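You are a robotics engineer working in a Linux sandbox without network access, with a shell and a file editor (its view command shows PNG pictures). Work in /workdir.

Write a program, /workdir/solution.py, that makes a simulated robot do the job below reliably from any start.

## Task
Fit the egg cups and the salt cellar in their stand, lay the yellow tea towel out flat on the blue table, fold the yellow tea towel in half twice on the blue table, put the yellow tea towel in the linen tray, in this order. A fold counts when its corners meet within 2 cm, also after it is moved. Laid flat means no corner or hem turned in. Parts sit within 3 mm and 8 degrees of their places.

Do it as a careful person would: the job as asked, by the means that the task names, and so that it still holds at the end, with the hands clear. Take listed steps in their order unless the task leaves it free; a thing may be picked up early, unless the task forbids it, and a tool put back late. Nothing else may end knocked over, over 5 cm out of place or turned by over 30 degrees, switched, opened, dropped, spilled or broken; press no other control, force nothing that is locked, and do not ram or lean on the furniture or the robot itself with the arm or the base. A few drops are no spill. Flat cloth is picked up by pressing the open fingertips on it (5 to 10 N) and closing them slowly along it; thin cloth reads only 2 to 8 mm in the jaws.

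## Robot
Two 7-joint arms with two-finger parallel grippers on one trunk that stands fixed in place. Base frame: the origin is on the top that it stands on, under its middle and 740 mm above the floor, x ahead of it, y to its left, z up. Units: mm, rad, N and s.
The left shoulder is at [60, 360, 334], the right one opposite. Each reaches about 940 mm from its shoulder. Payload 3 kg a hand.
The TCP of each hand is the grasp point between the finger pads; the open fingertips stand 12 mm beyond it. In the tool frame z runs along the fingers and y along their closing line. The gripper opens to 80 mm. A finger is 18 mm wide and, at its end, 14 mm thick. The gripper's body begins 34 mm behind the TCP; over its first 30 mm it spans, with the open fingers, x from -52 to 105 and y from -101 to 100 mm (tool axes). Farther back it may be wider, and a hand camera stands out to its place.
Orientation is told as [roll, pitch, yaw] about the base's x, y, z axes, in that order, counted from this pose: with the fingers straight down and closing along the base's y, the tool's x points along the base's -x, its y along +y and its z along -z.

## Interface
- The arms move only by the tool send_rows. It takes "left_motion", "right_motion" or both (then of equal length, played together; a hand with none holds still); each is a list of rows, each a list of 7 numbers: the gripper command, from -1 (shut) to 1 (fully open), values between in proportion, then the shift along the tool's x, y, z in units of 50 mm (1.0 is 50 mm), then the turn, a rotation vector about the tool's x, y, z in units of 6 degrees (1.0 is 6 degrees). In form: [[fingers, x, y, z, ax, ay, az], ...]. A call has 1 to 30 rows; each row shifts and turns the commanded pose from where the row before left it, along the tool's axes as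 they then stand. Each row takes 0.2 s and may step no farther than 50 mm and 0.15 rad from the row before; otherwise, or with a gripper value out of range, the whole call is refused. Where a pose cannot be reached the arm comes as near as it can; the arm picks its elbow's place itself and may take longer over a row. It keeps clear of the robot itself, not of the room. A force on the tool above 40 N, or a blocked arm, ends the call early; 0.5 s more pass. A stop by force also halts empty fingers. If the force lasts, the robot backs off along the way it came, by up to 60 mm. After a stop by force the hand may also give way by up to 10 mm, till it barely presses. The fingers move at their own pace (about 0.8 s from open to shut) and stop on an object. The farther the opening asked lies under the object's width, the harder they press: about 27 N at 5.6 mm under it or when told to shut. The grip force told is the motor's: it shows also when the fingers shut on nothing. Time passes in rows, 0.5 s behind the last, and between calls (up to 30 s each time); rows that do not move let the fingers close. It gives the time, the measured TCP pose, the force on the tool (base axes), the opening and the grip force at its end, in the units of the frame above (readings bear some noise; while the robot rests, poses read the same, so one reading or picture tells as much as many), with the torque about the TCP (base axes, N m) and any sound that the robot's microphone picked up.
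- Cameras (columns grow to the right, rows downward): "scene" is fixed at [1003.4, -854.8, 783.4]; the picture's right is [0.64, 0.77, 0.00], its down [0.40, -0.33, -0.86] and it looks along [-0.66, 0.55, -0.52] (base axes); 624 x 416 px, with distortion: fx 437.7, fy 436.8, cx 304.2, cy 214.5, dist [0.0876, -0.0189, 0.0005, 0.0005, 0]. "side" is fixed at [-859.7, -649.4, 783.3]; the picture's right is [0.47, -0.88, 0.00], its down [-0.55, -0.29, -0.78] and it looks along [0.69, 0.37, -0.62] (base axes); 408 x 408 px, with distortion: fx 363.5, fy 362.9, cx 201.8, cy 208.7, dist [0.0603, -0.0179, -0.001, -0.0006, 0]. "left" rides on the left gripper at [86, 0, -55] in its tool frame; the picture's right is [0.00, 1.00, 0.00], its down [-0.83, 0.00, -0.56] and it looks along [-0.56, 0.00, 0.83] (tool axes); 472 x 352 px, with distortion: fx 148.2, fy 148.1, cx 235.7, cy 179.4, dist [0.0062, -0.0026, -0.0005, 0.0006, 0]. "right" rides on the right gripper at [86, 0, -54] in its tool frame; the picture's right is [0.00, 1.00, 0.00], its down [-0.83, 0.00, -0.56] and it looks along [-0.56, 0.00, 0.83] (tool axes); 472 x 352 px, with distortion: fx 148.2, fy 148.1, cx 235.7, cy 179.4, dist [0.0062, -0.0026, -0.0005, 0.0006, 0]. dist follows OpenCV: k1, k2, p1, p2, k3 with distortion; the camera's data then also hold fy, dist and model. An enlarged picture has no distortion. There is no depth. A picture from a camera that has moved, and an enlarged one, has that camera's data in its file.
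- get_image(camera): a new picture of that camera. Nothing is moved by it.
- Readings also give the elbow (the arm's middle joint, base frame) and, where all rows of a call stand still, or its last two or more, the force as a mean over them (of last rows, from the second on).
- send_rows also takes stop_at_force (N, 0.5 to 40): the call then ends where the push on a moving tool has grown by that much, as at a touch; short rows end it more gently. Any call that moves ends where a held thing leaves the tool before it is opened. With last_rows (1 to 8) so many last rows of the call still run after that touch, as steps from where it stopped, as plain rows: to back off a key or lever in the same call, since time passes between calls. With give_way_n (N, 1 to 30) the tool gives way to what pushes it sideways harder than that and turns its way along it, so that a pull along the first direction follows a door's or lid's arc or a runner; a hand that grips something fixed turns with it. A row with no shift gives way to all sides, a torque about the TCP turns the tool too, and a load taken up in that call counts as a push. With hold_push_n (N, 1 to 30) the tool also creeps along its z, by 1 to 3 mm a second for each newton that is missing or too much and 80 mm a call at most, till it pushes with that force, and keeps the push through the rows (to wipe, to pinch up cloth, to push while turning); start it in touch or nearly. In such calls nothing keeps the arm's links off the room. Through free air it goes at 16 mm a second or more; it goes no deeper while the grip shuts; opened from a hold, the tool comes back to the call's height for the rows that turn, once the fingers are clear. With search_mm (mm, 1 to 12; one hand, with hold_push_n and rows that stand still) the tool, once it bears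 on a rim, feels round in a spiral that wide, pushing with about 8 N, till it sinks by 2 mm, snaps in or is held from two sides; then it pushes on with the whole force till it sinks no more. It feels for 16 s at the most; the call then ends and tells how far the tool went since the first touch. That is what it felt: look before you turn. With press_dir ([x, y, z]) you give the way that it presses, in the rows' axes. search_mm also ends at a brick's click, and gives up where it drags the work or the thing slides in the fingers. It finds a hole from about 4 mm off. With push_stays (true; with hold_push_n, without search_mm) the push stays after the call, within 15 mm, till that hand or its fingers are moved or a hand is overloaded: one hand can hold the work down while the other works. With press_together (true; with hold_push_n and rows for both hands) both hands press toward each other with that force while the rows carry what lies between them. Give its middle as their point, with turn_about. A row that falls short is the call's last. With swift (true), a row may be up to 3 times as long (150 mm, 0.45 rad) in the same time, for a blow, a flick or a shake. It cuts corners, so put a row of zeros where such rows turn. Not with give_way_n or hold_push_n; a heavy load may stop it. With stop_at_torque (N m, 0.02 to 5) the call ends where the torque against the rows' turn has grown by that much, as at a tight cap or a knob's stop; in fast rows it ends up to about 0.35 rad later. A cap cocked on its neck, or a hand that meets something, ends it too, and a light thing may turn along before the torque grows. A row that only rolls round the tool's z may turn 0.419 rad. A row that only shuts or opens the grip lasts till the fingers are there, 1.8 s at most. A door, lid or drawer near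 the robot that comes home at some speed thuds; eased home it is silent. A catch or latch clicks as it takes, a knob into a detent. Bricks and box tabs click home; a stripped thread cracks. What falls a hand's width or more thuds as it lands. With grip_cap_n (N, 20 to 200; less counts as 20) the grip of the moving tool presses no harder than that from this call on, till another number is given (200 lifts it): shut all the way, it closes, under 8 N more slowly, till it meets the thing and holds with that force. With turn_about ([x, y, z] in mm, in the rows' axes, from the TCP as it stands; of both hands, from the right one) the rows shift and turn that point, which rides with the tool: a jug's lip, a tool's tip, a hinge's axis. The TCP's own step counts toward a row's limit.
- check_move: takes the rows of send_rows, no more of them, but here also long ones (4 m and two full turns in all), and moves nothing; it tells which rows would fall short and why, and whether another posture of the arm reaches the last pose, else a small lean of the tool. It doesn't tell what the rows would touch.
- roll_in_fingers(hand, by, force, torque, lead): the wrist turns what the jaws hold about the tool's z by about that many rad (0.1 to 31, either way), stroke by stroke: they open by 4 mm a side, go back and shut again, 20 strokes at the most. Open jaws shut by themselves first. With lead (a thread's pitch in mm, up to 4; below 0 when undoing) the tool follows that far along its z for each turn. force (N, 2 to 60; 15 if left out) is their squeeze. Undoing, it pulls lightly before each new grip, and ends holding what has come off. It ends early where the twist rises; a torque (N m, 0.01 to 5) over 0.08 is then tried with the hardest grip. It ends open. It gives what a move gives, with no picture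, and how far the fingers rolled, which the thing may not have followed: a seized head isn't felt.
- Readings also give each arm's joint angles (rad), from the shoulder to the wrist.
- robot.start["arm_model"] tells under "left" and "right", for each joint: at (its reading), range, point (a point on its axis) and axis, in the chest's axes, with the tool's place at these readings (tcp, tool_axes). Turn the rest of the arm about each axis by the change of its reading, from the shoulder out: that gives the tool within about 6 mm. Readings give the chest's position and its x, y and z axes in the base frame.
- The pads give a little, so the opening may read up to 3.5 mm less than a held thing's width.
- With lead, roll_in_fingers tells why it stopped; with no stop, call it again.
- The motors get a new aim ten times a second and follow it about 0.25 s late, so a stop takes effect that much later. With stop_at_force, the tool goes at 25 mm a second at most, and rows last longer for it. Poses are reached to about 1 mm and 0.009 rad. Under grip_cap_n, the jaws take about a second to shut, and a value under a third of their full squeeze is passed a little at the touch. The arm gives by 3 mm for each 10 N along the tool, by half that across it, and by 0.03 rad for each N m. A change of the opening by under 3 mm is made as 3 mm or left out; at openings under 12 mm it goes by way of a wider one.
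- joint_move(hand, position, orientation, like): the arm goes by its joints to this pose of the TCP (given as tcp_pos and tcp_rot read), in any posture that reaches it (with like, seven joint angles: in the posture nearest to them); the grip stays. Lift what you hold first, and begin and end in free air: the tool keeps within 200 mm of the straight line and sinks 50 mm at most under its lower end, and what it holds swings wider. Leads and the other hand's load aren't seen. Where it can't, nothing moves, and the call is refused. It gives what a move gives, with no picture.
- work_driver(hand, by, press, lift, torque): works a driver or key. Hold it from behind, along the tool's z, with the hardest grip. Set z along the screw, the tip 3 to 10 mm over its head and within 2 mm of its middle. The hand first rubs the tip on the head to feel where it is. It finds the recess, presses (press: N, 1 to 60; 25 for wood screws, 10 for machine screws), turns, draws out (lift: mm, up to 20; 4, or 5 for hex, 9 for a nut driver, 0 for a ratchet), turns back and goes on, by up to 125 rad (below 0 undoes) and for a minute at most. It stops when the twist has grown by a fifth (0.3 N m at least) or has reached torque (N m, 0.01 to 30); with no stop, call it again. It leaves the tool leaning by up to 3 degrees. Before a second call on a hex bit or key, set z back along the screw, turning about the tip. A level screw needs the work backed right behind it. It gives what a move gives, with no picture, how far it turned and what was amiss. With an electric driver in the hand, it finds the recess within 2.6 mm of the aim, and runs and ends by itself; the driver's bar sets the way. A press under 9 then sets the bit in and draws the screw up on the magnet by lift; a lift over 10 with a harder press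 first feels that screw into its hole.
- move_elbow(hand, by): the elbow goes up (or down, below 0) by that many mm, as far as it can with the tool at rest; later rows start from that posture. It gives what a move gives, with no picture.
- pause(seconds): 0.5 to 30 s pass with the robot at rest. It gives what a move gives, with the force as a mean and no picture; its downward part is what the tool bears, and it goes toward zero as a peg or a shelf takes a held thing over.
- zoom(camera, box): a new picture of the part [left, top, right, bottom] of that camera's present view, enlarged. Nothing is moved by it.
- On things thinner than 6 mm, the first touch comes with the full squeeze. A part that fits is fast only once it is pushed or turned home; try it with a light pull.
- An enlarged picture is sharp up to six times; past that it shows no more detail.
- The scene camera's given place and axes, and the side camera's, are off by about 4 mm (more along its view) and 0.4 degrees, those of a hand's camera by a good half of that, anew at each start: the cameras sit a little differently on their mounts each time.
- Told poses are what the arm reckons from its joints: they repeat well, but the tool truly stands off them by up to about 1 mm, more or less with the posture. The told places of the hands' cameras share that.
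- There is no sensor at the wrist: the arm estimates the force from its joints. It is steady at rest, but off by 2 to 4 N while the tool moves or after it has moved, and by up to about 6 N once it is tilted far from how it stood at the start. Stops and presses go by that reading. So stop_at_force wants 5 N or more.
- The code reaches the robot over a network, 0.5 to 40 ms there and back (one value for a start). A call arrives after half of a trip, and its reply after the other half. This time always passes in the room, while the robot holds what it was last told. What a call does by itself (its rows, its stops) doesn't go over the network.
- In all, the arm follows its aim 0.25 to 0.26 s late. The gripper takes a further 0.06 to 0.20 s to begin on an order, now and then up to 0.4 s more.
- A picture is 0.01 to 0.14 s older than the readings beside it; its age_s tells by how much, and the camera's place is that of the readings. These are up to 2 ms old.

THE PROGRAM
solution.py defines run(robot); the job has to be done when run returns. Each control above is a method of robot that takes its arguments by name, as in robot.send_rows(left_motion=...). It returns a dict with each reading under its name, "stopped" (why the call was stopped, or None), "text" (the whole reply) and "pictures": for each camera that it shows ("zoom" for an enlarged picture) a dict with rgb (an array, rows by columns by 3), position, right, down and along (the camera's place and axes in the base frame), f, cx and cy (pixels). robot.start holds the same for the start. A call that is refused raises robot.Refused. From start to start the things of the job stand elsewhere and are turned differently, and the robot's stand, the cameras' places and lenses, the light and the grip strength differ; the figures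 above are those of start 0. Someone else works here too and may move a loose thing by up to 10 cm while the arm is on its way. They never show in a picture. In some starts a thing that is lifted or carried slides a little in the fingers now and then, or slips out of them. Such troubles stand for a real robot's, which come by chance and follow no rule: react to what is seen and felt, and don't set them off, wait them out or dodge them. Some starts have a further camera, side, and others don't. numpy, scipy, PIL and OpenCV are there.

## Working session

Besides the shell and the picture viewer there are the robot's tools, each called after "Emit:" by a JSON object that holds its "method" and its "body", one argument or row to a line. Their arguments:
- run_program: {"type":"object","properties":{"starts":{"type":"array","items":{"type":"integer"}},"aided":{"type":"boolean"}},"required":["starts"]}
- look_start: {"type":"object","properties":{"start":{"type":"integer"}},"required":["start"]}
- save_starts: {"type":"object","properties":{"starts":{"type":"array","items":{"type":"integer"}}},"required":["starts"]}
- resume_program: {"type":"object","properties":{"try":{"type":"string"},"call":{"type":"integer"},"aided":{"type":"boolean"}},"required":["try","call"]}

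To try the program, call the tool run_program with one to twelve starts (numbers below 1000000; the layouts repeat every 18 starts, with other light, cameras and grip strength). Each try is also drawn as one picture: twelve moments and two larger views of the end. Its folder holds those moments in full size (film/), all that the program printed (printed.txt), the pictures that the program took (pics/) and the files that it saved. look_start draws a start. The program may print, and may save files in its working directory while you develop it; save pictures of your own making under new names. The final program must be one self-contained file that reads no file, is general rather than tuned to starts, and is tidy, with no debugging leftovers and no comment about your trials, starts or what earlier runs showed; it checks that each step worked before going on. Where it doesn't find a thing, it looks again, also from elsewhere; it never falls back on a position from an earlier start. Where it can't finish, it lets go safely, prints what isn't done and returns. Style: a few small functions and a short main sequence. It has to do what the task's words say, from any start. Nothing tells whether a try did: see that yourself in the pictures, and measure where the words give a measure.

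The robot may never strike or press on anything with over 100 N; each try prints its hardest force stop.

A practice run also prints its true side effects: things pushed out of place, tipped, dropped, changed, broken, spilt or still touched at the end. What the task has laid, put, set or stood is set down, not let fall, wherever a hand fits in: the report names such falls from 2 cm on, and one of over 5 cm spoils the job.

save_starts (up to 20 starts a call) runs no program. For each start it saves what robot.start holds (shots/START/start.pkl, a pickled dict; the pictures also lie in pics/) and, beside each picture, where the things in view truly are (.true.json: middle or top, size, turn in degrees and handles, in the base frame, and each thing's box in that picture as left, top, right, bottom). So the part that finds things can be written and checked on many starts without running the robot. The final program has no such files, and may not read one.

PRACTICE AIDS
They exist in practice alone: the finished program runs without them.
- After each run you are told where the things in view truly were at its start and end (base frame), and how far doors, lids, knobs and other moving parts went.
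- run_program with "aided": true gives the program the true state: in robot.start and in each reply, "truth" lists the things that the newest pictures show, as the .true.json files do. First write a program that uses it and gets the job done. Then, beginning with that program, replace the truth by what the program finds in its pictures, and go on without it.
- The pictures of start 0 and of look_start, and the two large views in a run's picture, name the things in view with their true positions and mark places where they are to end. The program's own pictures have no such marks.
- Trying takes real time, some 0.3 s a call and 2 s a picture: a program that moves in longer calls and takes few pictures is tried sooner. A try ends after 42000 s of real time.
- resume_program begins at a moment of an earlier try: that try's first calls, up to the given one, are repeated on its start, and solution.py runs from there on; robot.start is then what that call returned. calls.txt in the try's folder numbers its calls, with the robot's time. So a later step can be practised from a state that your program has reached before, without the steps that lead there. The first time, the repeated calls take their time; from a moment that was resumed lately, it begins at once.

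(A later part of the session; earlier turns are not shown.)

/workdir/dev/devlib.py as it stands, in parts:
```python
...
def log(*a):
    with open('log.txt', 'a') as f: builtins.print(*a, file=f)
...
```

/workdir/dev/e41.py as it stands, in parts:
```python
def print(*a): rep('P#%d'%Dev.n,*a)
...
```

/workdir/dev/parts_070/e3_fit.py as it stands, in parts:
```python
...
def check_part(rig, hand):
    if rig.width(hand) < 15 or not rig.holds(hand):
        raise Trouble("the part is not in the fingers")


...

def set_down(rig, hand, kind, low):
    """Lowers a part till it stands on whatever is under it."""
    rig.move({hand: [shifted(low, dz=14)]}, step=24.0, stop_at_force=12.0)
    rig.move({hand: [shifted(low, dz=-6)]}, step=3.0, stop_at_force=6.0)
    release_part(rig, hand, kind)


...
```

```bash
cd /workdir/dev; cat > t44.py <<'EOF'
import glob,re,sys,numpy as np
def S(a): return str(np.round(a).astype(int).tolist()).replace(' ','')
d=glob.glob('../runs/%s_start%s'%(sys.argv[1],sys.argv[2]))[0]; L=open(d+'/log.txt').read().split('\n')
st=[i for i,l in enumerate(L) if l.startswith('>> '+sys.argv[3])][int(sys.argv[4])]; n=0
for i in range(st,len(L)):
    l=L[i]
    if l.startswith('#') and ('send_rows' in l or 'joint_mov' in l):
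        t=re.sub(r' q\[[^]]*\] e\[[^]]*\]|send_rows t [0-9.]*|joint_mov t [0-9.]*','',l); t=re.sub(r'(\d)\.\d([ \]])',r'\1\2',t)
        C=np.array(eval(L[i+1].split()[1]),float) if L[i+1].startswith('   C') else None
        n+=1
        if n>int(sys.argv[5]): print(t[:140],'' if C is None else 'x%s y%s z%s'%(S(C[:,0]),S(C[:,1]),S(C[:,2])))
        if n>=int(sys.argv[6]): break
EOF
for s in 191 184; do python3 t44.py 077 $s grip_edge 1 3 11; done; python3 t44.py 077 182 grip_edge 3 3 11;  python3 t44.py 077 180 grip_edge 1 3 11
```

```text
#462  r [356 41 45 90 -45 -0] F[0,2,0] w79.9/0  x[395,385,398,397] y[183,197,203,177] z[-7,5,2,-2]
#463  r [378 41 20 90 -45 -0] F[-1,2,2] w10.5/1  x[395,385,398,397] y[182,197,204,177] z[-9,3,1,-3]
#464  r [378 41 21 90 -45 -0] F[-3,2,3] w4.6/39  x[397,387,397,399] y[181,199,208,176] z[-6,3,1,0]
#465  l [161 101 225 3 11 0] F[4,-2,-1] w3.8/39 r [356 110 225 93 -23 -24] F[-3,1,1] w4.6/40  x[401,382,390,399] y[147,170,174,163] z[115,94,83,116]
#466  l [429 220 224 -90 -0 -11] F[-1,-3,-1] w3.8/40 r [429 25 225 0 -26 28] F[0,3,1] w4.3/40  x[463,487,490,479] y[-21,-3,-11,-19] z[115,94,83,115]
#467  l [189 220 60 -89 0 -11] F[0,-6,-1] w3.8/39 r [190 25 60 -0 -13 15] F[-1,6,1] w4.3/39  x[304,331,340,303] y[-30,-7,-12,-27] z[1,3,1,4]
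#468  l [-61 217 34 -90 -8 11] F[1,-8,1] w3.8/39 r [-62 27 35 -0 -14 1] F[0,10,3] w4.3/40  x[61,85,99,60] y[-33,-11,-15,-30] z[6,11,8,10]
#469  l [-61 215 35 -90 -8 10] F[0,-1,1] w29.7/0 r [-60 28 36 -0 -13 2] F[-1,2,0] w63.5/0  x[62,93,100,62] y[-32,-9,-15,-30] z[6,8,6,8]
#495  r [355 30 45 90 -45 -0] F[-1,-2,-1] w80.1/0  x[403,407,402,394] y[167,162,167,165] z[3,3,8,-11]
#496  r [379 30 21 90 -45 -0] F[-2,-2,0] w10.1/0  x[403,407,402,393] y[167,163,168,164] z[3,2,8,-13]
#497  r [379 31 21 90 -45 0] F[-2,-2,0] w4.4/28  x[403,407,402,395] y[166,164,169,164] z[3,3,9,-11]
#498  l [163 117 226 -4 11 -1] F[-1,1,-1] w2.1/22 r [357 101 225 85 -27 -20] F[-3,-1,1] w4.4/28  x[406,387,398,400] y[142,127,142,94] z[116,82,118,104]
#499  l [429 212 226 -89 0 -11] F[-1,2,2] w2.1/22 r [430 17 225 0 -26 28] F[1,-1,-2] w4.4/27  x[478,465,477,424] y[-25,-8,-19,-22] z[114,76,114,109]
#500  l [190 211 60 -89 0 -11] F[-1,1,0] w2.1/22 r [189 18 60 0 -13 15] F[1,0,-1] w4.4/27  x[308,345,315,304] y[-25,-1,-17,-33] z[18,1,8,1]
#501  l [-70 210 35 -90 -7 11] F[0,-3,5] w2.3/22 r [-70 19 34 -0 -15 0] F[0,1,0] w4.4/28  x[57,95,68,54] y[-25,2,-13,-29] z[21,6,10,6]
#502  l [-70 211 35 -90 -7 12] F[-2,0,1] w30.4/0 r [-70 18 34 -0 -14 -0] F[0,-1,0] w64.2/0  x[57,96,68,55] y[-29,2,-12,-30] z[15,6,10,6]
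#762  r [355 33 44 90 -45 0] F[-1,1,4] w79.6/0  x[395,397,388,394] y[162,172,171,155] z[1,6,4,9]
#763  r [379 33 20 90 -45 0] F[-3,1,2] w10.2/0  x[395,396,388,394] y[162,172,171,155] z[1,6,4,9]
#764  r [379 33 21 90 -45 0] F[-4,1,4] w4.3/34  x[395,396,388,394] y[162,174,172,155] z[1,6,4,11]
#765  l [150 113 225 -2 11 -0] F[1,0,-3] w3.7/34 r [356 102 224 88 -26 -22] F[-1,2,2] w4.2/33  x[387,395,379,387] y[112,139,129,136] z[122,109,62,126]
#766  l [429 218 224 -90 0 -11] F[0,-2,0] w3.6/33 r [429 9 225 0 -25 28] F[-3,4,2] w4.2/33  x[438,467,457,463] y[-19,-26,-12,-20] z[122,106,63,126]
#767  l [188 218 59 -89 -0 -11] F[-1,-3,-2] w3.6/34 r [189 10 59 0 -13 15] F[-1,3,1] w4.2/34  x[301,328,365,298] y[-13,-12,10,-10] z[3,9,2,18]
#768  l [-67 217 35 -90 -7 10] F[1,-5,1] w3.7/34 r [-66 11 33 0 -16 -3] F[-1,3,4] w4.8/34  x[56,79,118,52] y[-12,-11,11,-11] z[6,12,9,19]
#769  l [-67 218 35 -90 -7 10] F[0,-2,0] w29.7/0 r [-66 12 33 0 -15 -3] F[-1,1,1] w63.8/0  x[57,81,118,53] y[-12,-12,10,-13] z[6,10,9,12]
#805  r [355 18 44 89 -45 0] F[0,1,-1] w79.8/0  x[399,398,400,400] y[165,169,170,171] z[2,-8,-3,-1]
#806  r [379 17 21 89 -45 0] F[0,2,-1] w9.5/1  x[400,398,399,400] y[165,167,168,171] z[1,-10,-4,-2]
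#807  r [379 17 21 89 -45 0] F[0,2,-1] w6.4/24  x[400,398,400,400] y[165,167,169,171] z[5,-9,-3,-1]
#808  l [163 93 225 -1 11 -0] F[1,-2,-1] w3.6/4 r [356 88 225 88 -29 -25] F[0,2,-2] w6.4/24  x[394,393,396,388] y[132,113,137,137] z[110,92,96,92]
#809  l [429 217 225 -90 10 -8] F[1,-2,-3] w3.6/3 r [429 22 225 -0 -25 28] F[-3,2,-2] w5.6/24  x[483,463,488,488] y[-13,-10,-12,-3] z[113,92,98,93]
#810  l [189 218 61 -90 0 -11] F[1,-2,-1] w3.6/3 r [188 23 59 -0 -13 14] F[0,1,-1] w5.6/23  x[319,323,325,330] y[-11,-10,-8,1] z[8,1,3,4]
#811  l [-65 220 35 -90 -0 -11] F[1,-2,-1] w3.9/4 r [-65 25 33 -0 -10 13] F[0,1,0] w5.6/23  x[76,80,83,87] y[-8,-8,-7,2] z[11,6,9,11]
#812  l [-65 219 34 -90 -0 -11] F[2,-2,-1] w29.7/0 r [-65 24 32 -0 -10 12] F[0,1,-1] w64.1/0  x[78,80,84,88] y[-8,-8,-6,2] z[11,6,9,11]
```

```bash
cd /workdir/dev; for s in 183 185 188 190 180 186 189; do echo "== $s: $(grep -E '^seat|^set_down|^survey|^lie|^no move|^P#|FORCED|PARTS' ../runs/077_start$s/rep.txt | sed -E 's/Looking again, because //; s/ t[0-9]+ (True|False) stand \S*//; s/survey/S/; s/set_down/dn/; s/the part is not in the fingers/PSLIP/; /Beginning|The job/d' | cut -c1-90 | tr '\n' ';')"; done
```

```text
== 183: S #3 seated 0 c4 c2 c2 c2 s4;dn #34 l p0.4;dn #50 l p0.2;dn #64 l p0.0;dn #85 l p0.4;P#85 the arm cannot bring an egg cup to its place;S #94 seated 0 c3 c2 c1 c3 s4;FORCED DROP cup;P#118 PSLIP;S #132 seated 0 c3 c2 c4 s3 cL5;lie cup [211,-187] 0.89 err [-3,-1,1] h7 rise 13/7;dn #152 l p1.0;S #164 seated 0 c3 c2 c2 c5 s2;dn #199 l p0.4;P#199 the arm cannot bring an egg cup to its place;S #208 seated 0 c3 c2 c6 c4 s3;dn #243 l p0.4;P#243 the arm cannot bring an egg cup to its place;S #252 seated 0 c3 c3 c6 c4 s3;dn #288 l p0.4;P#288 the arm cannot bring an egg cup to its place;S #301 seated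 0 c3 c3 c6 c5 sL13;lie lar [258,-57] 0.49 err [-1,-4,-27] h-89 rise -84/90;no move [268,-47];seat #343 l p0.4 1 off 2 z34;seat #363 l p0.2 2 off 0 z34;seat #382 l p0.4 3 off 2 z34;seat #402 l p0.0 4 off 0 z34;PARTS FAILED;
== 185: S #3 seated 0 c1 c1 c1 c1 s0;seat #36 l p0.2 1 off 1 z34;seat #57 l p0.2 2 off 0 z34;seat #78 l p0.4 3 off 1 z34;P#87 stopped in row 1 (left hand): the arm was blocked (arm near the robot's body); the co;PARTS FAILED;
== 188: S #5 seated 0 c3 c4 c3 c7 s4;P#12 PSLIP;S #18 seated 0 c3 c3 c4 c4 s3;seat #38 r p0.2 1 off 1 z34;P#50 PSLIP;S #56 seated 1 c3 c5 s3 cL11;lie cup [278,-316] 0.85 err [-1,2,5] h-84 rise 16/22;dn #74 r p0.4;S #80 seated 1 c3 c3 c4 s3;P#87 PSLIP;S #93 seated 1 c3 c3 c5 s3;seat #123 r p0.2 2 off 0 z34;seat #143 r p0.0 3 off 0 z34;seat #163 r p0.2 4 off 1 z34;seat #183 r p0.2 5 off 1 z43;S #185 seated 5;
== 190: S #3 seated 0 c2 c2 c2 c2 s1;seat #35 l p0.2 1 off 1 z34;seat #54 l p0.2 2 off 1 z34;seat #74 l p0.0 3 off 1 z34;P#84 PSLIP;S #93 seated 3 c4 s2;no move [14,-558];seat #128 l p0.2 4 off 1 z43;no move [14,-558];S #149 seated 4 c4;no move [14,-559];S #169 seated 4 c3;no move [14,-557];S #206 seated 4 c4;no move [14,-558];S #224 seated 2 cL14 cL16 cL6;lie cup [224,-428] 0.18 err [14,-35,1] h-43 rise 36/90;lie cup [171,-435] 0.21 err [-28,-2,-24] h-71 rise 17/90;lie cup [21,-552] 0.43 err [5,-2,4] h14 rise 0/90;P#256 PSLIP;S #267 seated 4 c1;no move [20,-561];PARTS FAILED;
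== 180: S #3 seated 0 c1 c2 c3 c2 s2;seat #37 l p0.2 1 off 1 z34;FORCED DROP cup;P#49 PSLIP;S #57 seated 1 c1 c1 s2 cL3;lie cup [43,-314] 0.75 err [-1,-4,1] h0 rise -2/7;dn #78 l p0.2;S #85 seated 1 c2 c1 s2 cL131;lie cup [327,-279] 0.44 err [122,31,-22] h62 rise -20/90;P#98 PSLIP;S #106 seated 1 c2 c1 s2 cL96;lie cup [238,-315] 0.75 err [43,74,-29] h5 rise -41/90;no move [240,-303];seat #146 l p0.4 2 off 1 z34;seat #165 l p0.2 3 off 2 z34;seat #188 l p0.0 4 off 0 z43;S #196 seated 4 cL11;lie cup [155,33] 0.83 err [1,2,7] h-5 rise 3/7;dn #214 l p0.6;S #221 seated 4 c2;seat #241 l p0.2 5 off 1 z34;S #255 seated 5;
== 186: S #3 seated 0 c5 c6 c7 c9 s7;P#11 PSLIP;S #17 seated 0 c6 c5 c6 c7 s7;seat #47 r p0.4 1 off 2 z34;seat #69 r p0.4 2 off 1 z34;FORCED DROP cup;P#81 PSLIP;S #87 seated 2 c7 s7 cL2;lie cup [194,-193] 0.87 err [-4,-2,-3] h18 rise 16/7;dn #106 l p0.9;S #113 seated 2 c6 c5 s7;seat #132 r p0.2 3 off 1 z34;seat #165 r p0.2 4 off 1 z34;seat #185 r p0.2 5 off 1 z43;S #187 seated 5;
== 189: S #3 seated 0 c1 c1 c1 c2 s1;seat #37 l p0.4 1 off 1 z34;seat #60 l p0.4 2 off 1 z34;dn #75 l p1.0;FORCED DROP cup;P#87 PSLIP;S #98 seated 2 c3 s2 cL4;lie cup [181,-43] 0.84 err [-1,2,1] h3 rise 12/7;dn #120 r p1.0;S #126 seated 2 c2 c1 s2;seat #147 l p0.0 3 off 1 z34;dn #168 r p0.6;seat #190 l p0.0 4 off 0 z34;seat #209 l p0.0 5 off 0 z43;S #213 seated 5;
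```

```bash
cd /workdir/dev; cat parts/e2_parts.py
```

```text
# ---------------------------------------------------------------- seeing the cups and the salt cellar

def probe(view, grid, floor, offsets):
    """The colours at points set off from a grid: away from the camera, to its left and up. Also, where all are seen."""
    away = unit(grid - view.position[:2])[..., None, :]
    offsets = np.asarray(offsets, float)
    points = grid[..., None, :] + away * offsets[:, :1] + across(away) * offsets[:, 1:2]
    colour, seen = view.sample(lifted(points, floor + offsets[:, 2]))
    return colour, seen.all(-1)


def rings(radii, z, angles):
    return np.vstack([lifted(radius * heading(angles), z) for radius in radii])


def evenly(scores):
    """The mean of scores, less something for their being uneven."""
    return np.maximum(0, scores.mean(-1) - scores.std(-1) / 2)


def cup_score(view, grid, floor):
    """How much each point looks like the place of an egg cup: a white rim that is darker within."""
    colour, seen = probe(view, grid, floor, rings((17.5, 21.5, 26), 52, np.arange(12) * np.pi / 6))
    inner, rim, outer = np.split(colour, 3, axis=-2)
    paler = np.tanh(np.minimum(rim[..., 0] - inner[..., 0], length((rim - outer)[..., :2])) / 0.2)
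    return np.where(seen, evenly(paler) * (abs(rim[..., 1:].mean(-2)).max(-1) < 0.4), np.nan)


def salt_score(view, grid, floor):
    """How much each point looks like the place of the salt cellar: a barrel, bluer than the table, under a metal cap."""
    barrel = [(-14, 0, 33), (-13, 0, 43), (-12, 0, 51), (-10, 7, 48), (-10, -7, 48), (-11, 8, 38), (-11, -8, 38)]
    beside = [(0, v, z) for v in (-19, 19) for z in (22, 32, 42)]
    foot_and_cap = [(-19, 0, 0), (-16, 9, 0), (-16, -9, 0), (-11, 0, 62), (-9, 6, 61), (-9, -6, 61)]
    colour, seen = probe(view, grid, floor, barrel + beside + foot_and_cap)
    around = colour[..., 7:, 1].reshape(*seen.shape, 4, 3).mean(-1).min(-1, keepdims=True)
    around = np.minimum(around, np.percentile(view.colour[..., 1], 20) + 0.1 + 0.3 * (floor > 0))
    return np.where(seen, np.tanh((around - colour[..., :7, 1]).mean(-1) / 0.3), np.nan)


def flanks(outline, out):
    """Points that far outside a part's outline: along it from its foot, to the side, and toward the camera."""
    return np.array([(z, side * (radius + out), 0.0) for z, radius in outline for side in (-1, 1)])


def hoop(z, radius):
    """Such points round the side of a part that faces the camera."""
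    return np.insert(radius * heading(np.pi / 2 + np.linspace(-0.9, 0.9, 5)), 0, z, axis=1)


def contrast(first, second, enough):
    return np.tanh(length((first - second)[..., :2] * [0.5, 1.0]) / enough)


def warmer(first, second):
    return np.tanh((first - second)[..., 1] / 0.35)


def lying_cup_score(colours):
    """How much the colours at such points look like an egg cup: a white bowl with a blue band, and a foot."""
    outline = ((3, 15.5), (25, 16), (31, 19), (37, 20.5))
    inner = colours(flanks(outline, -4))
    edges = contrast(inner, colours(flanks(outline, 4)), 0.25) * (abs(inner[..., 1]) < 0.5)
    return evenly(edges) * np.maximum(0, warmer(colours(hoop(37, 20.5)), colours(hoop(44.5, 22))).mean(-1))


def lying_salt_score(colours):
    """How much the colours at such points look like the salt cellar: a blue barrel that ends in a grey dome."""
    outline = ((4, 12.5), (18, 14), (32, 14.5), (52, 11.5))
    inner = colours(flanks(outline, -3.5))
    barrel = evenly(warmer(colours(flanks(outline, 3.5)), inner)) * (inner[..., 1].mean(-1) < -0.35)
    foot = warmer(*[colours([(z, 0, -12), (z, 0, 12)]).max(-2) for z in (-3, 3)])
    neck = warmer(colours(hoop(61, 11)), colours(hoop(53, 11.5))).mean(-1)
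    dome = contrast(*[colours(lifted(radius * heading(np.linspace(-1.2, 1.2, 7)) + [59, 0])) for radius in (8, 14)], 0.15)
    return barrel * 0.2 * (1 + foot + neck + 2 * evenly(dome))


def axis_of(lie):
    """The axis of a part that lies. A lie is its middle, the heading from its foot to its top, and the rise of that."""
    return lifted(heading(lie[..., 3]) * np.cos(lie[..., 4:]), np.sin(lie[..., 4]))


@dataclasses.dataclass(eq=False)
class Kind:
    """A kind of part: how it is told and how surely, where it is gripped, its radii, and how it comes to lie."""
    name: str
    score: object
    lying_score: object
    doubt: float
    height: float
    grip: float
    opening: float
    radius: float
    foot: float
    hole: float
    lying_height: float
    lying_rise: float

    def find(self, views, grid, floor):
        """The points of a grid where such a part stands in all the views that show them; the plainest first."""
        maps = np.array([self.score(view, grid, floor) for view in views])
        found = []
        for view, scores in zip(views, np.nan_to_num(maps)):
            while scores.max() > 0.45:
                near = length(grid - grid.reshape(-1, 2)[scores.argmax()])
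                weights = np.maximum(0, scores - 0.85 * scores.max()) * (near < 15)
                xy = (grid * weights[..., None]).sum((0, 1)) / weights.sum()
                support = np.nanmean([scores.max(), *maps[:, near < 12].max(-1)])
                if support > 0.45:
                    found.append((support - length(xy - view.position[:2]) / 3000, xy))
                scores[near < 46] = 0
        return [xy for _, xy in sorted(found, key=lambda sighting: -sighting[0])]

    def rate(self, view, lies):
        """How much a view shows such a part in these lies; NaN where it cannot tell."""
        axis = axis_of(lies)
        side = unit(np.cross(axis, lies[..., :3] - view.position))
        frame = np.stack([axis, side, np.cross(axis, side)], -2)

        def colours(points):
            colour, seen = view.sample(lies[..., None, :3] + (np.array(points) - [self.height / 2, 0, 0]) @ frame)
            return np.where(seen[..., None], colour, np.nan)

        return self.lying_score(colours)

    def find_lying(self, views, grid, floor):
        """The lies in which such a part shows at points of a grid; the plainest first."""
        middles = lifted(grid, floor + self.lying_height)
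        busy = ndimage.morphological_gradient(top_view(views, middles)[0][..., 1], 9) > 0.3
        lies = np.stack([lifted(lifted(middles, turn), self.lying_rise) for turn in YAWS], -2)
        maps = np.zeros((len(views), *lies.shape[:-1]))
        maps[:, busy] = [self.rate(view, lies[busy]) for view in views] if busy.any() else 0
        scores = ndimage.maximum_filter(np.nan_to_num(maps), (1, 3, 3, 1)).sum(0) / np.maximum(np.isfinite(maps).sum(0), 2)
        found = []
        while scores.max() > (0.22 if self is CUP else 0.3):
            found.append(lies.reshape(-1, 5)[scores.argmax()])
            scores[length(grid - found[-1][:2]) < 36] = 0
        return found

    def fit_lying(self, views, guess):
        """The lie, near a guess or its reverse, that fits the views best, and how plainly it shows in them."""
        lies = guess + np.outer((0, np.pi), (0, 0, 0, 1, 0))
        for spread in (1.0, 0.6, 0.4, 0.25, 0.15, 0.08):
            lies = RANDOM.choice(lies, 8000) + RANDOM.normal(size=(8000, 5)) * spread * [10, 10, 6, 0.3, 0.3]
            scores = np.nan_to_num([self.rate(view, lies) for view in views]).mean(0)
            lies = lies[np.argsort(-scores)[:50]]
        return np.median(lies[np.cos(lies[:, 3] - lies[0, 3]) > 0], axis=0), scores.max()


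CUP = Kind("an egg cup", cup_score, lying_cup_score, doubt=4.5, height=52.0, grip=45.0, opening=66.0,
           radius=24.0, foot=16.0, hole=17.5, lying_height=19.0, lying_rise=0.12)
SALT = Kind("the salt cellar", salt_score, lying_salt_score, doubt=7.0, height=70.0, grip=62.0, opening=52.0,
            radius=16.0, foot=12.5, hole=14.0, lying_height=14.0, lying_rise=-0.08)
STAND_TOP, HOLE_FLOOR = 16.0, 8.0
OUTLOOKS = [("right", 0.0), ("right", -0.9), ("right", 1.2), ("left", 0.0), ("left", -1.1), ("right", 0.5), ("right", -0.45)]


def round_edge(view, guess, reach, z, radius, spread, weights=None):
    """The middle of a round edge, told from its side toward the camera: by any change, or by these weights of colour."""
    grid = lattice(guess - reach, guess + reach, reach / 24)
    colour, _ = probe(view, grid, z, rings((radius - 0.5, radius + 0.5), 0, np.pi + np.linspace(-spread, spread, 25)))
    change = np.subtract(*np.split(colour, 2, axis=-2))
    scores = np.tanh((length(change[..., :2]) if weights is None else change @ weights) / 0.15).mean(-1)
    return grid.reshape(-1, 2)[ndimage.gaussian_filter(scores, 1).argmax()]


def square(xy, reach, z):
    return lifted(xy + QUARTERS * reach, z)


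def holes_of(stand, kind):
    centre, angle = stand
    return centre + turned(QUARTERS * 40 if kind is CUP else np.zeros((1, 2)), angle)


def nearest(points, xy):
    return points[np.argmin(length(points - xy))]


class Part:
    """A part that stands on a floor of some height or, with a lie, has fallen over."""

    def __init__(self, kind, xy, floor=0.0, lie=None):
        self.kind, self.xy, self.floor, self.lie = kind, xy, floor, lie

    def along(self, z):
        """The point of its axis that far from its foot."""
        if self.lie is None:
            return lifted(self.xy, self.floor + z)
        return self.lie[:3] + (z - self.kind.height / 2) * axis_of(self.lie)

    def balls(self):
        radius = self.kind.radius
        return np.array([(*self.along(z), radius) for z in (radius, self.kind.height + 3 - radius)])


class Setting:
    """The stand and the parts that sit in it, stand elsewhere or have fallen over, as far as the views show them."""

    def __init__(self, table, views, salt_seated):
        def off_tray(points):
            return inside(table.of(points), *table.tray, TRAY_HALF) < -20

        def add(candidates, count):
            for part in candidates:
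                apart = all(length(part.xy - p.xy) > 35 + 8 * (part.lie is not None and part.kind is p.kind) for p in parts)
                if sum(p.kind is part.kind for p in parts) < count and off_tray(part.xy) and apart:
                    parts.append(part)

        *self.stand, plain = STAND.find(views, lambda g, _: (inside(table.of(g), 0, 0, TABLE_HALF) > 40) & off_tray(g))
        grid = table.at(lattice((-260, -615), (370, 200), 2.0))
        parts = [Part(SALT, self.stand[0], HOLE_FLOOR)] if salt_seated else []
        add(self.standing(CUP, views, grid), 4)
        if len(views) > 2:
            add(self.lying(CUP, views, grid[::2, ::2]), 4)
            add(self.lying(SALT, views, grid[::2, ::2]), 1)
        add(self.standing(SALT, views, grid), 1)
        self.seated = [p for p in parts if p.floor == HOLE_FLOOR]
        self.fallen = [p for p in parts if p.lie is not None]
        self.loose = [p for p in parts if p not in self.seated + self.fallen]
        self.whole = plain > 0.3 and len(parts) == 5

    def on_stand(self, points):
        return inside(points, *self.stand, STAND.half) > 0

    def standing(self, kind, views, grid):
        for xy in kind.find(views, grid, HOLE_FLOOR * self.on_stand(grid)[..., None]):
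            seated = length(holes_of(self.stand, kind) - xy).min() < kind.doubt + 4
            yield Part(kind, xy, HOLE_FLOOR if seated else STAND_TOP * self.on_stand(xy))

    def lying(self, kind, views, grid):
        return [Part(kind, lie[:2], lie=lie) for lie in kind.find_lying(views, grid, STAND_TOP * self.on_stand(grid))]

    def others(self, part=None):
        return [p for p in self.seated + self.fallen + self.loose if p is not part]

    def things(self, but=None):
        return [p.balls() for p in self.others(but)]

    def hole_for(self, part):
        """The free hole that is nearest to a part on the stand, else to the right arm's foot; or None."""
        free = [hole for hole in holes_of(self.stand, part.kind) if all(length(hole - p.xy) > 38 for p in self.others(part))]
        return nearest(np.array(free), part.xy if part.floor else SHOULDER["right"][:2]) if free else None


def survey_parts(rig, table, attempt, salt_seated):
    """Looks at the parts from more and more sides, till all are found. Only a close look tells if the salt sits well."""
    field = [(x, y) for x in (-150 - 50 * bool(attempt), 380) for y in (-600, 150 * bool(attempt))]
    field, views = lifted(table.at(field)), []
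    for k in np.roll(range(len(OUTLOOKS)), attempt // 2):
        hand, turn = OUTLOOKS[k]
        foot = table.of(SHOULDER[hand])
        way = angle_of(np.array([100.0, -200.0]) - foot) + turn
        rest(rig, table, OTHER[hand])
        if hover(rig, table, hand, foot + 310 * heading(way), 380, way + np.pi):
            views.append(look(rig, hand, field))
            setting = Setting(table, views, salt_seated)
            if setting.whole and (not attempt or not setting.loose or len(views) > 2):
                return setting
    return Setting(table, views + fixed_views(rig, field), salt_seated)
```

```bash
cd /workdir/dev; cat > lg.sh <<'EOF'
#!/bin/bash
# lg.sh run start from to [keep-q]
awk -v a="#$3" -v b="#$(($4+1))" '$1==a{p=1} $1==b{p=0} p' ../runs/$1_start$2/log.txt | grep -v '^   C\|^>> travel\|^corners\|^\[\[' | sed -E "s/send_rows t [0-9.]* //; s/joint_mov t [0-9.]*/J/; s/ e\[[^]]*\]//g; $([ -z "$5" ] && echo 's/ q\[[^]]*\]//g;') s/([0-9]{2})\.[0-9]([] ])/\1\2/g" | cut -c1-${6:-200}
EOF
./lg.sh 077 185 80 92 q 260; echo; ./lg.sh 077 183 70 82 q 300; grep -n options ../runs/077_start190/log.txt | cut -c1-200 | sed -n '5,12p'; ./lg.sh 077 190 76 84 q
```

```text
#80 J l [166 -336 151 -60 24 -18] F[0,0,2] w56.7/0.0 q[1.83,0.56,-0.69,1.99,-1.87,-0.42,1.47] 
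#81 J l [-40 -456 124 -74 5.9 -22] F[0,-1,1] w56.7/0.0 q[2.08,0.52,-0.54,2.05,-2.07,-0.49,1.76] 
>> take_part
>> look_closely
#83 s19_look_closely_l
close [1.2,0.9] [-2.8,-1.3]
#84 l [-36 -475 86 -75 6.1 -22] F[-1,0,1] w65.6/0.0 q[2.02,0.62,-0.46,2.0,-1.98,-0.45,1.69] 
#85 l [-32 -492 44 -75 6.1 -22] F[0,0,2] w65.6/0.1 q[1.92,0.72,-0.33,1.92,-1.93,-0.39,1.63] 
#86 l [-32 -492 45 -75 6.1 -22] F[0,0,1] w45.4/35 q[1.92,0.72,-0.34,1.92,-1.93,-0.39,1.63] 
#87 l [-32 -492 45 -75 6.1 -22] F[0,0,1] w45.4/36 q[1.92,0.72,-0.34,1.92,-1.93,-0.39,1.63] stopped in row 1 (left hand): the arm was blocked (arm near the robot's body); the command
REP P#87 Looking again, because stopped in row 1 (left hand): the arm was blocked (arm near the robot's body); the commanded pose is now the measured one
#88 l [-32 -492 45 -75 6.1 -22] F[0,0,1] w57.5/0.0 q[1.92,0.72,-0.34,1.92,-1.93,-0.39,1.63] 
#89 l [-32 -492 47 -75 6.1 -22] F[0,0,1] w57.5/0.1 q[1.92,0.71,-0.34,1.92,-1.93,-0.39,1.64]  ('left hand out of reach, approached as far as the arm can', "row 1 (row 1: the arm would meet the robot's body; short by 22 mm and 0.0 rad)")
#90 l [-33 -491 49 -75 6.3 -22] F[1,-1,0] w57.5/0.0 q[1.93,0.71,-0.35,1.93,-1.93,-0.39,1.64] stopped in row 2 (left hand): the arm was blocked (arm near the robot's body); the command
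REP PARTS FAILED
#91 l [-33 -491 49 -75 6.1 -22] F[1,-1,0] w57.5/0.0 q[1.93,0.71,-0.35,1.93,-1.93,-0.39,1.64]  ('left hand out of reach, approached as far as the arm can', "row 1 (row 1: the arm would meet the robot's body; short by 20 mm and 0.0 rad)")
#92 J l [32 -467 89 -69 10 -24] F[0,0,1] w57.5/0.0 q[1.83,0.64,-0.38,1.94,-1.9,-0.41,1.59] 

#70 l [190 -168 44 -14 22 -5.7] F[-1,0,2] w66.7/0.1 q[0.98,0.47,0.06,2.61,0.07,-0.34,-0.08] 
#71 l [190 -168 44 -14 22 -5.8] F[-1,0,2] w43.1/39 q[0.99,0.47,0.06,2.61,0.07,-0.34,-0.08] 
#72 l [157 -161 124 -14 22 -5.8] F[0,0,-1] w43.1/38 q[0.96,0.13,0.09,2.79,0.06,-0.17,-0.07] 
took left cost 7 w 43.1
#73 J l [242 -205 147 -35 20 -9.0] F[0,1,0] w43.1/39 q[0.82,0.24,0.25,2.5,0.02,0.03,-0.38] 
#74 J l [251 -311 146 -62 12 -14] F[1,1,-1] w43.1/38 q[0.76,0.36,0.45,2.29,-0.05,0.23,-0.66] 
#75 J l [249 -363 152 -75 8.8 -16] F[0,0,0] w43.1/39 q[0.75,0.43,0.55,2.18,-0.08,0.33,-0.81] 
#76 J l [247 -355 136 -82 2.0 -15] F[1,-1,0] w43.1/38 q[0.72,0.47,0.56,2.13,-0.02,0.45,-0.99] 
#77 J l [240 -402 133 -93 -1.6 -19] F[1,0,1] w43.1/39 q[0.72,0.56,0.64,2.04,-0.04,0.5,-1.13] 
#78 J l [236 -425 133 -98 -3.3 -20] F[1,0,0] w43.1/38 q[0.74,0.6,0.65,2.0,-0.01,0.52,-1.22] 
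NO WAY
#79 J l [252 -393 160 -69 12 -20] F[-1,-1,-1] w43.1/38 q[0.86,0.43,0.48,2.17,0.05,0.22,-0.77] 
#80 J l [157 -161 125 -14 22 -5.8] F[0,-1,1] w43.1/39 q[0.92,0.13,0.17,2.79,0.22,-0.17,-0.19] 
>> set_down
#82 l [191 -168 59 -14 22 -5.6] F[-1,0,1] w43.1/38 q[0.93,0.42,0.14,2.62,0.21,-0.3,-0.21] 
174:options [('l', np.float64(0.4), np.float64(0.4), 21, 8, True), ('l', np.float64(0.2), np.float64(0.2), 26, 5, True), ('l', np.float64(0.2), np.float64(0.2), 51, 4, True), ('r', np.float64(0.4), np
194:options [('l', np.float64(0.2), np.float64(0.2), 3, 24, True), ('l', np.float64(0.2), np.float64(0.2), 4, 28, True), ('l', np.float64(0.4), np.float64(0.4), 6, 27, True), ('l', np.float64(0.0), np
234:options [('l', np.float64(0.4), np.float64(0.4), 22, 7, True), ('l', np.float64(0.2), np.float64(0.2), 25, 5, True), ('l', np.float64(0.2), np.float64(0.2), 52, 8, True), ('l', np.float64(0.4), np
269:options [('l', np.float64(0.4), np.float64(0.4), 21, 8, True), ('l', np.float64(0.2), np.float64(0.2), 26, 4, True), ('l', np.float64(0.2), np.float64(0.2), 51, 10, True), ('r', np.float64(0.8), n
302:options [('l', np.float64(0.4), np.float64(0.4), 20, 9, True), ('l', np.float64(0.2), np.float64(0.2), 26, 5, True), ('l', np.float64(0.2), np.float64(0.2), 51, 10, True), ('r', np.float64(0.8), n
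356:options [('l', np.float64(0.4), np.float64(0.4), 20, 10, True), ('l', np.float64(0.2), np.float64(0.2), 27, 4, True), ('l', np.float64(0.2), np.float64(0.2), 50, 11, True), ('l', np.float64(0.4), 
416:options [('l', np.float64(0.8), np.float64(0.7), 19, 13, False), ('r', np.float64(0.4), np.float64(1.1), 32, 17, False), ('r', np.float64(0.2), np.float64(1.2), 20, 29, False), ('r', np.float64(0.
454:options [('l', np.float64(0.2), np.float64(0.2), 23, 5, True), ('l', np.float64(0.4), np.float64(0.4), 25, 10, True), ('l', np.float64(0.2), np.float64(0.2), 29, 10, True), ('r', np.float64(0.8), 
#76 J r [-30 -927 370 -125 20 -22] F[-1,0,1] w80.1/0.0 q[-2.45,-0.43,-0.66,2.39,0.32,1.04,-0.25] 
#77 J r [-188 -885 270 -181 -14 -40] F[0,1,-1] w80.1/0.0 q[-2.38,-0.14,-0.87,2.48,1.24,0.29,-0.46] 
#78 J r [-27 -547 125 -239 -11 19] F[0,1,-1] w80.1/0.1 q[-2.36,0.16,-1.06,2.81,2.33,-0.36,-0.81] 
>> take_part
>> look_closely
#80 s19_look_closely_r
close [-0.8,3.9] [0.4,-6.5]
#81 r [-29 -538 86 120 -11 19] F[2,0,0] w66.0/0.0 q[-2.53,0.37,-0.89,2.78,2.4,-0.17,-0.82] 
#82 r [-38 -523 44 120 -11 19] F[0,-2,0] w66.0/0.2 q[-2.63,0.58,-0.79,2.74,2.41,0.01,-0.78] 
#83 r [-38 -523 44 120 -11 19] F[0,-2,0] w0.0/26 q[-2.63,0.58,-0.79,2.74,2.41,0.01,-0.78] 
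#84 r [-26 -547 124 120 -11 19] F[1,0,-1] w0.0/25 q[-2.41,0.14,-1.0,2.82,2.28,-0.36,-0.75] 
REP P#84 Looking again, because the part is not in the fingers
>> survey_parts
```

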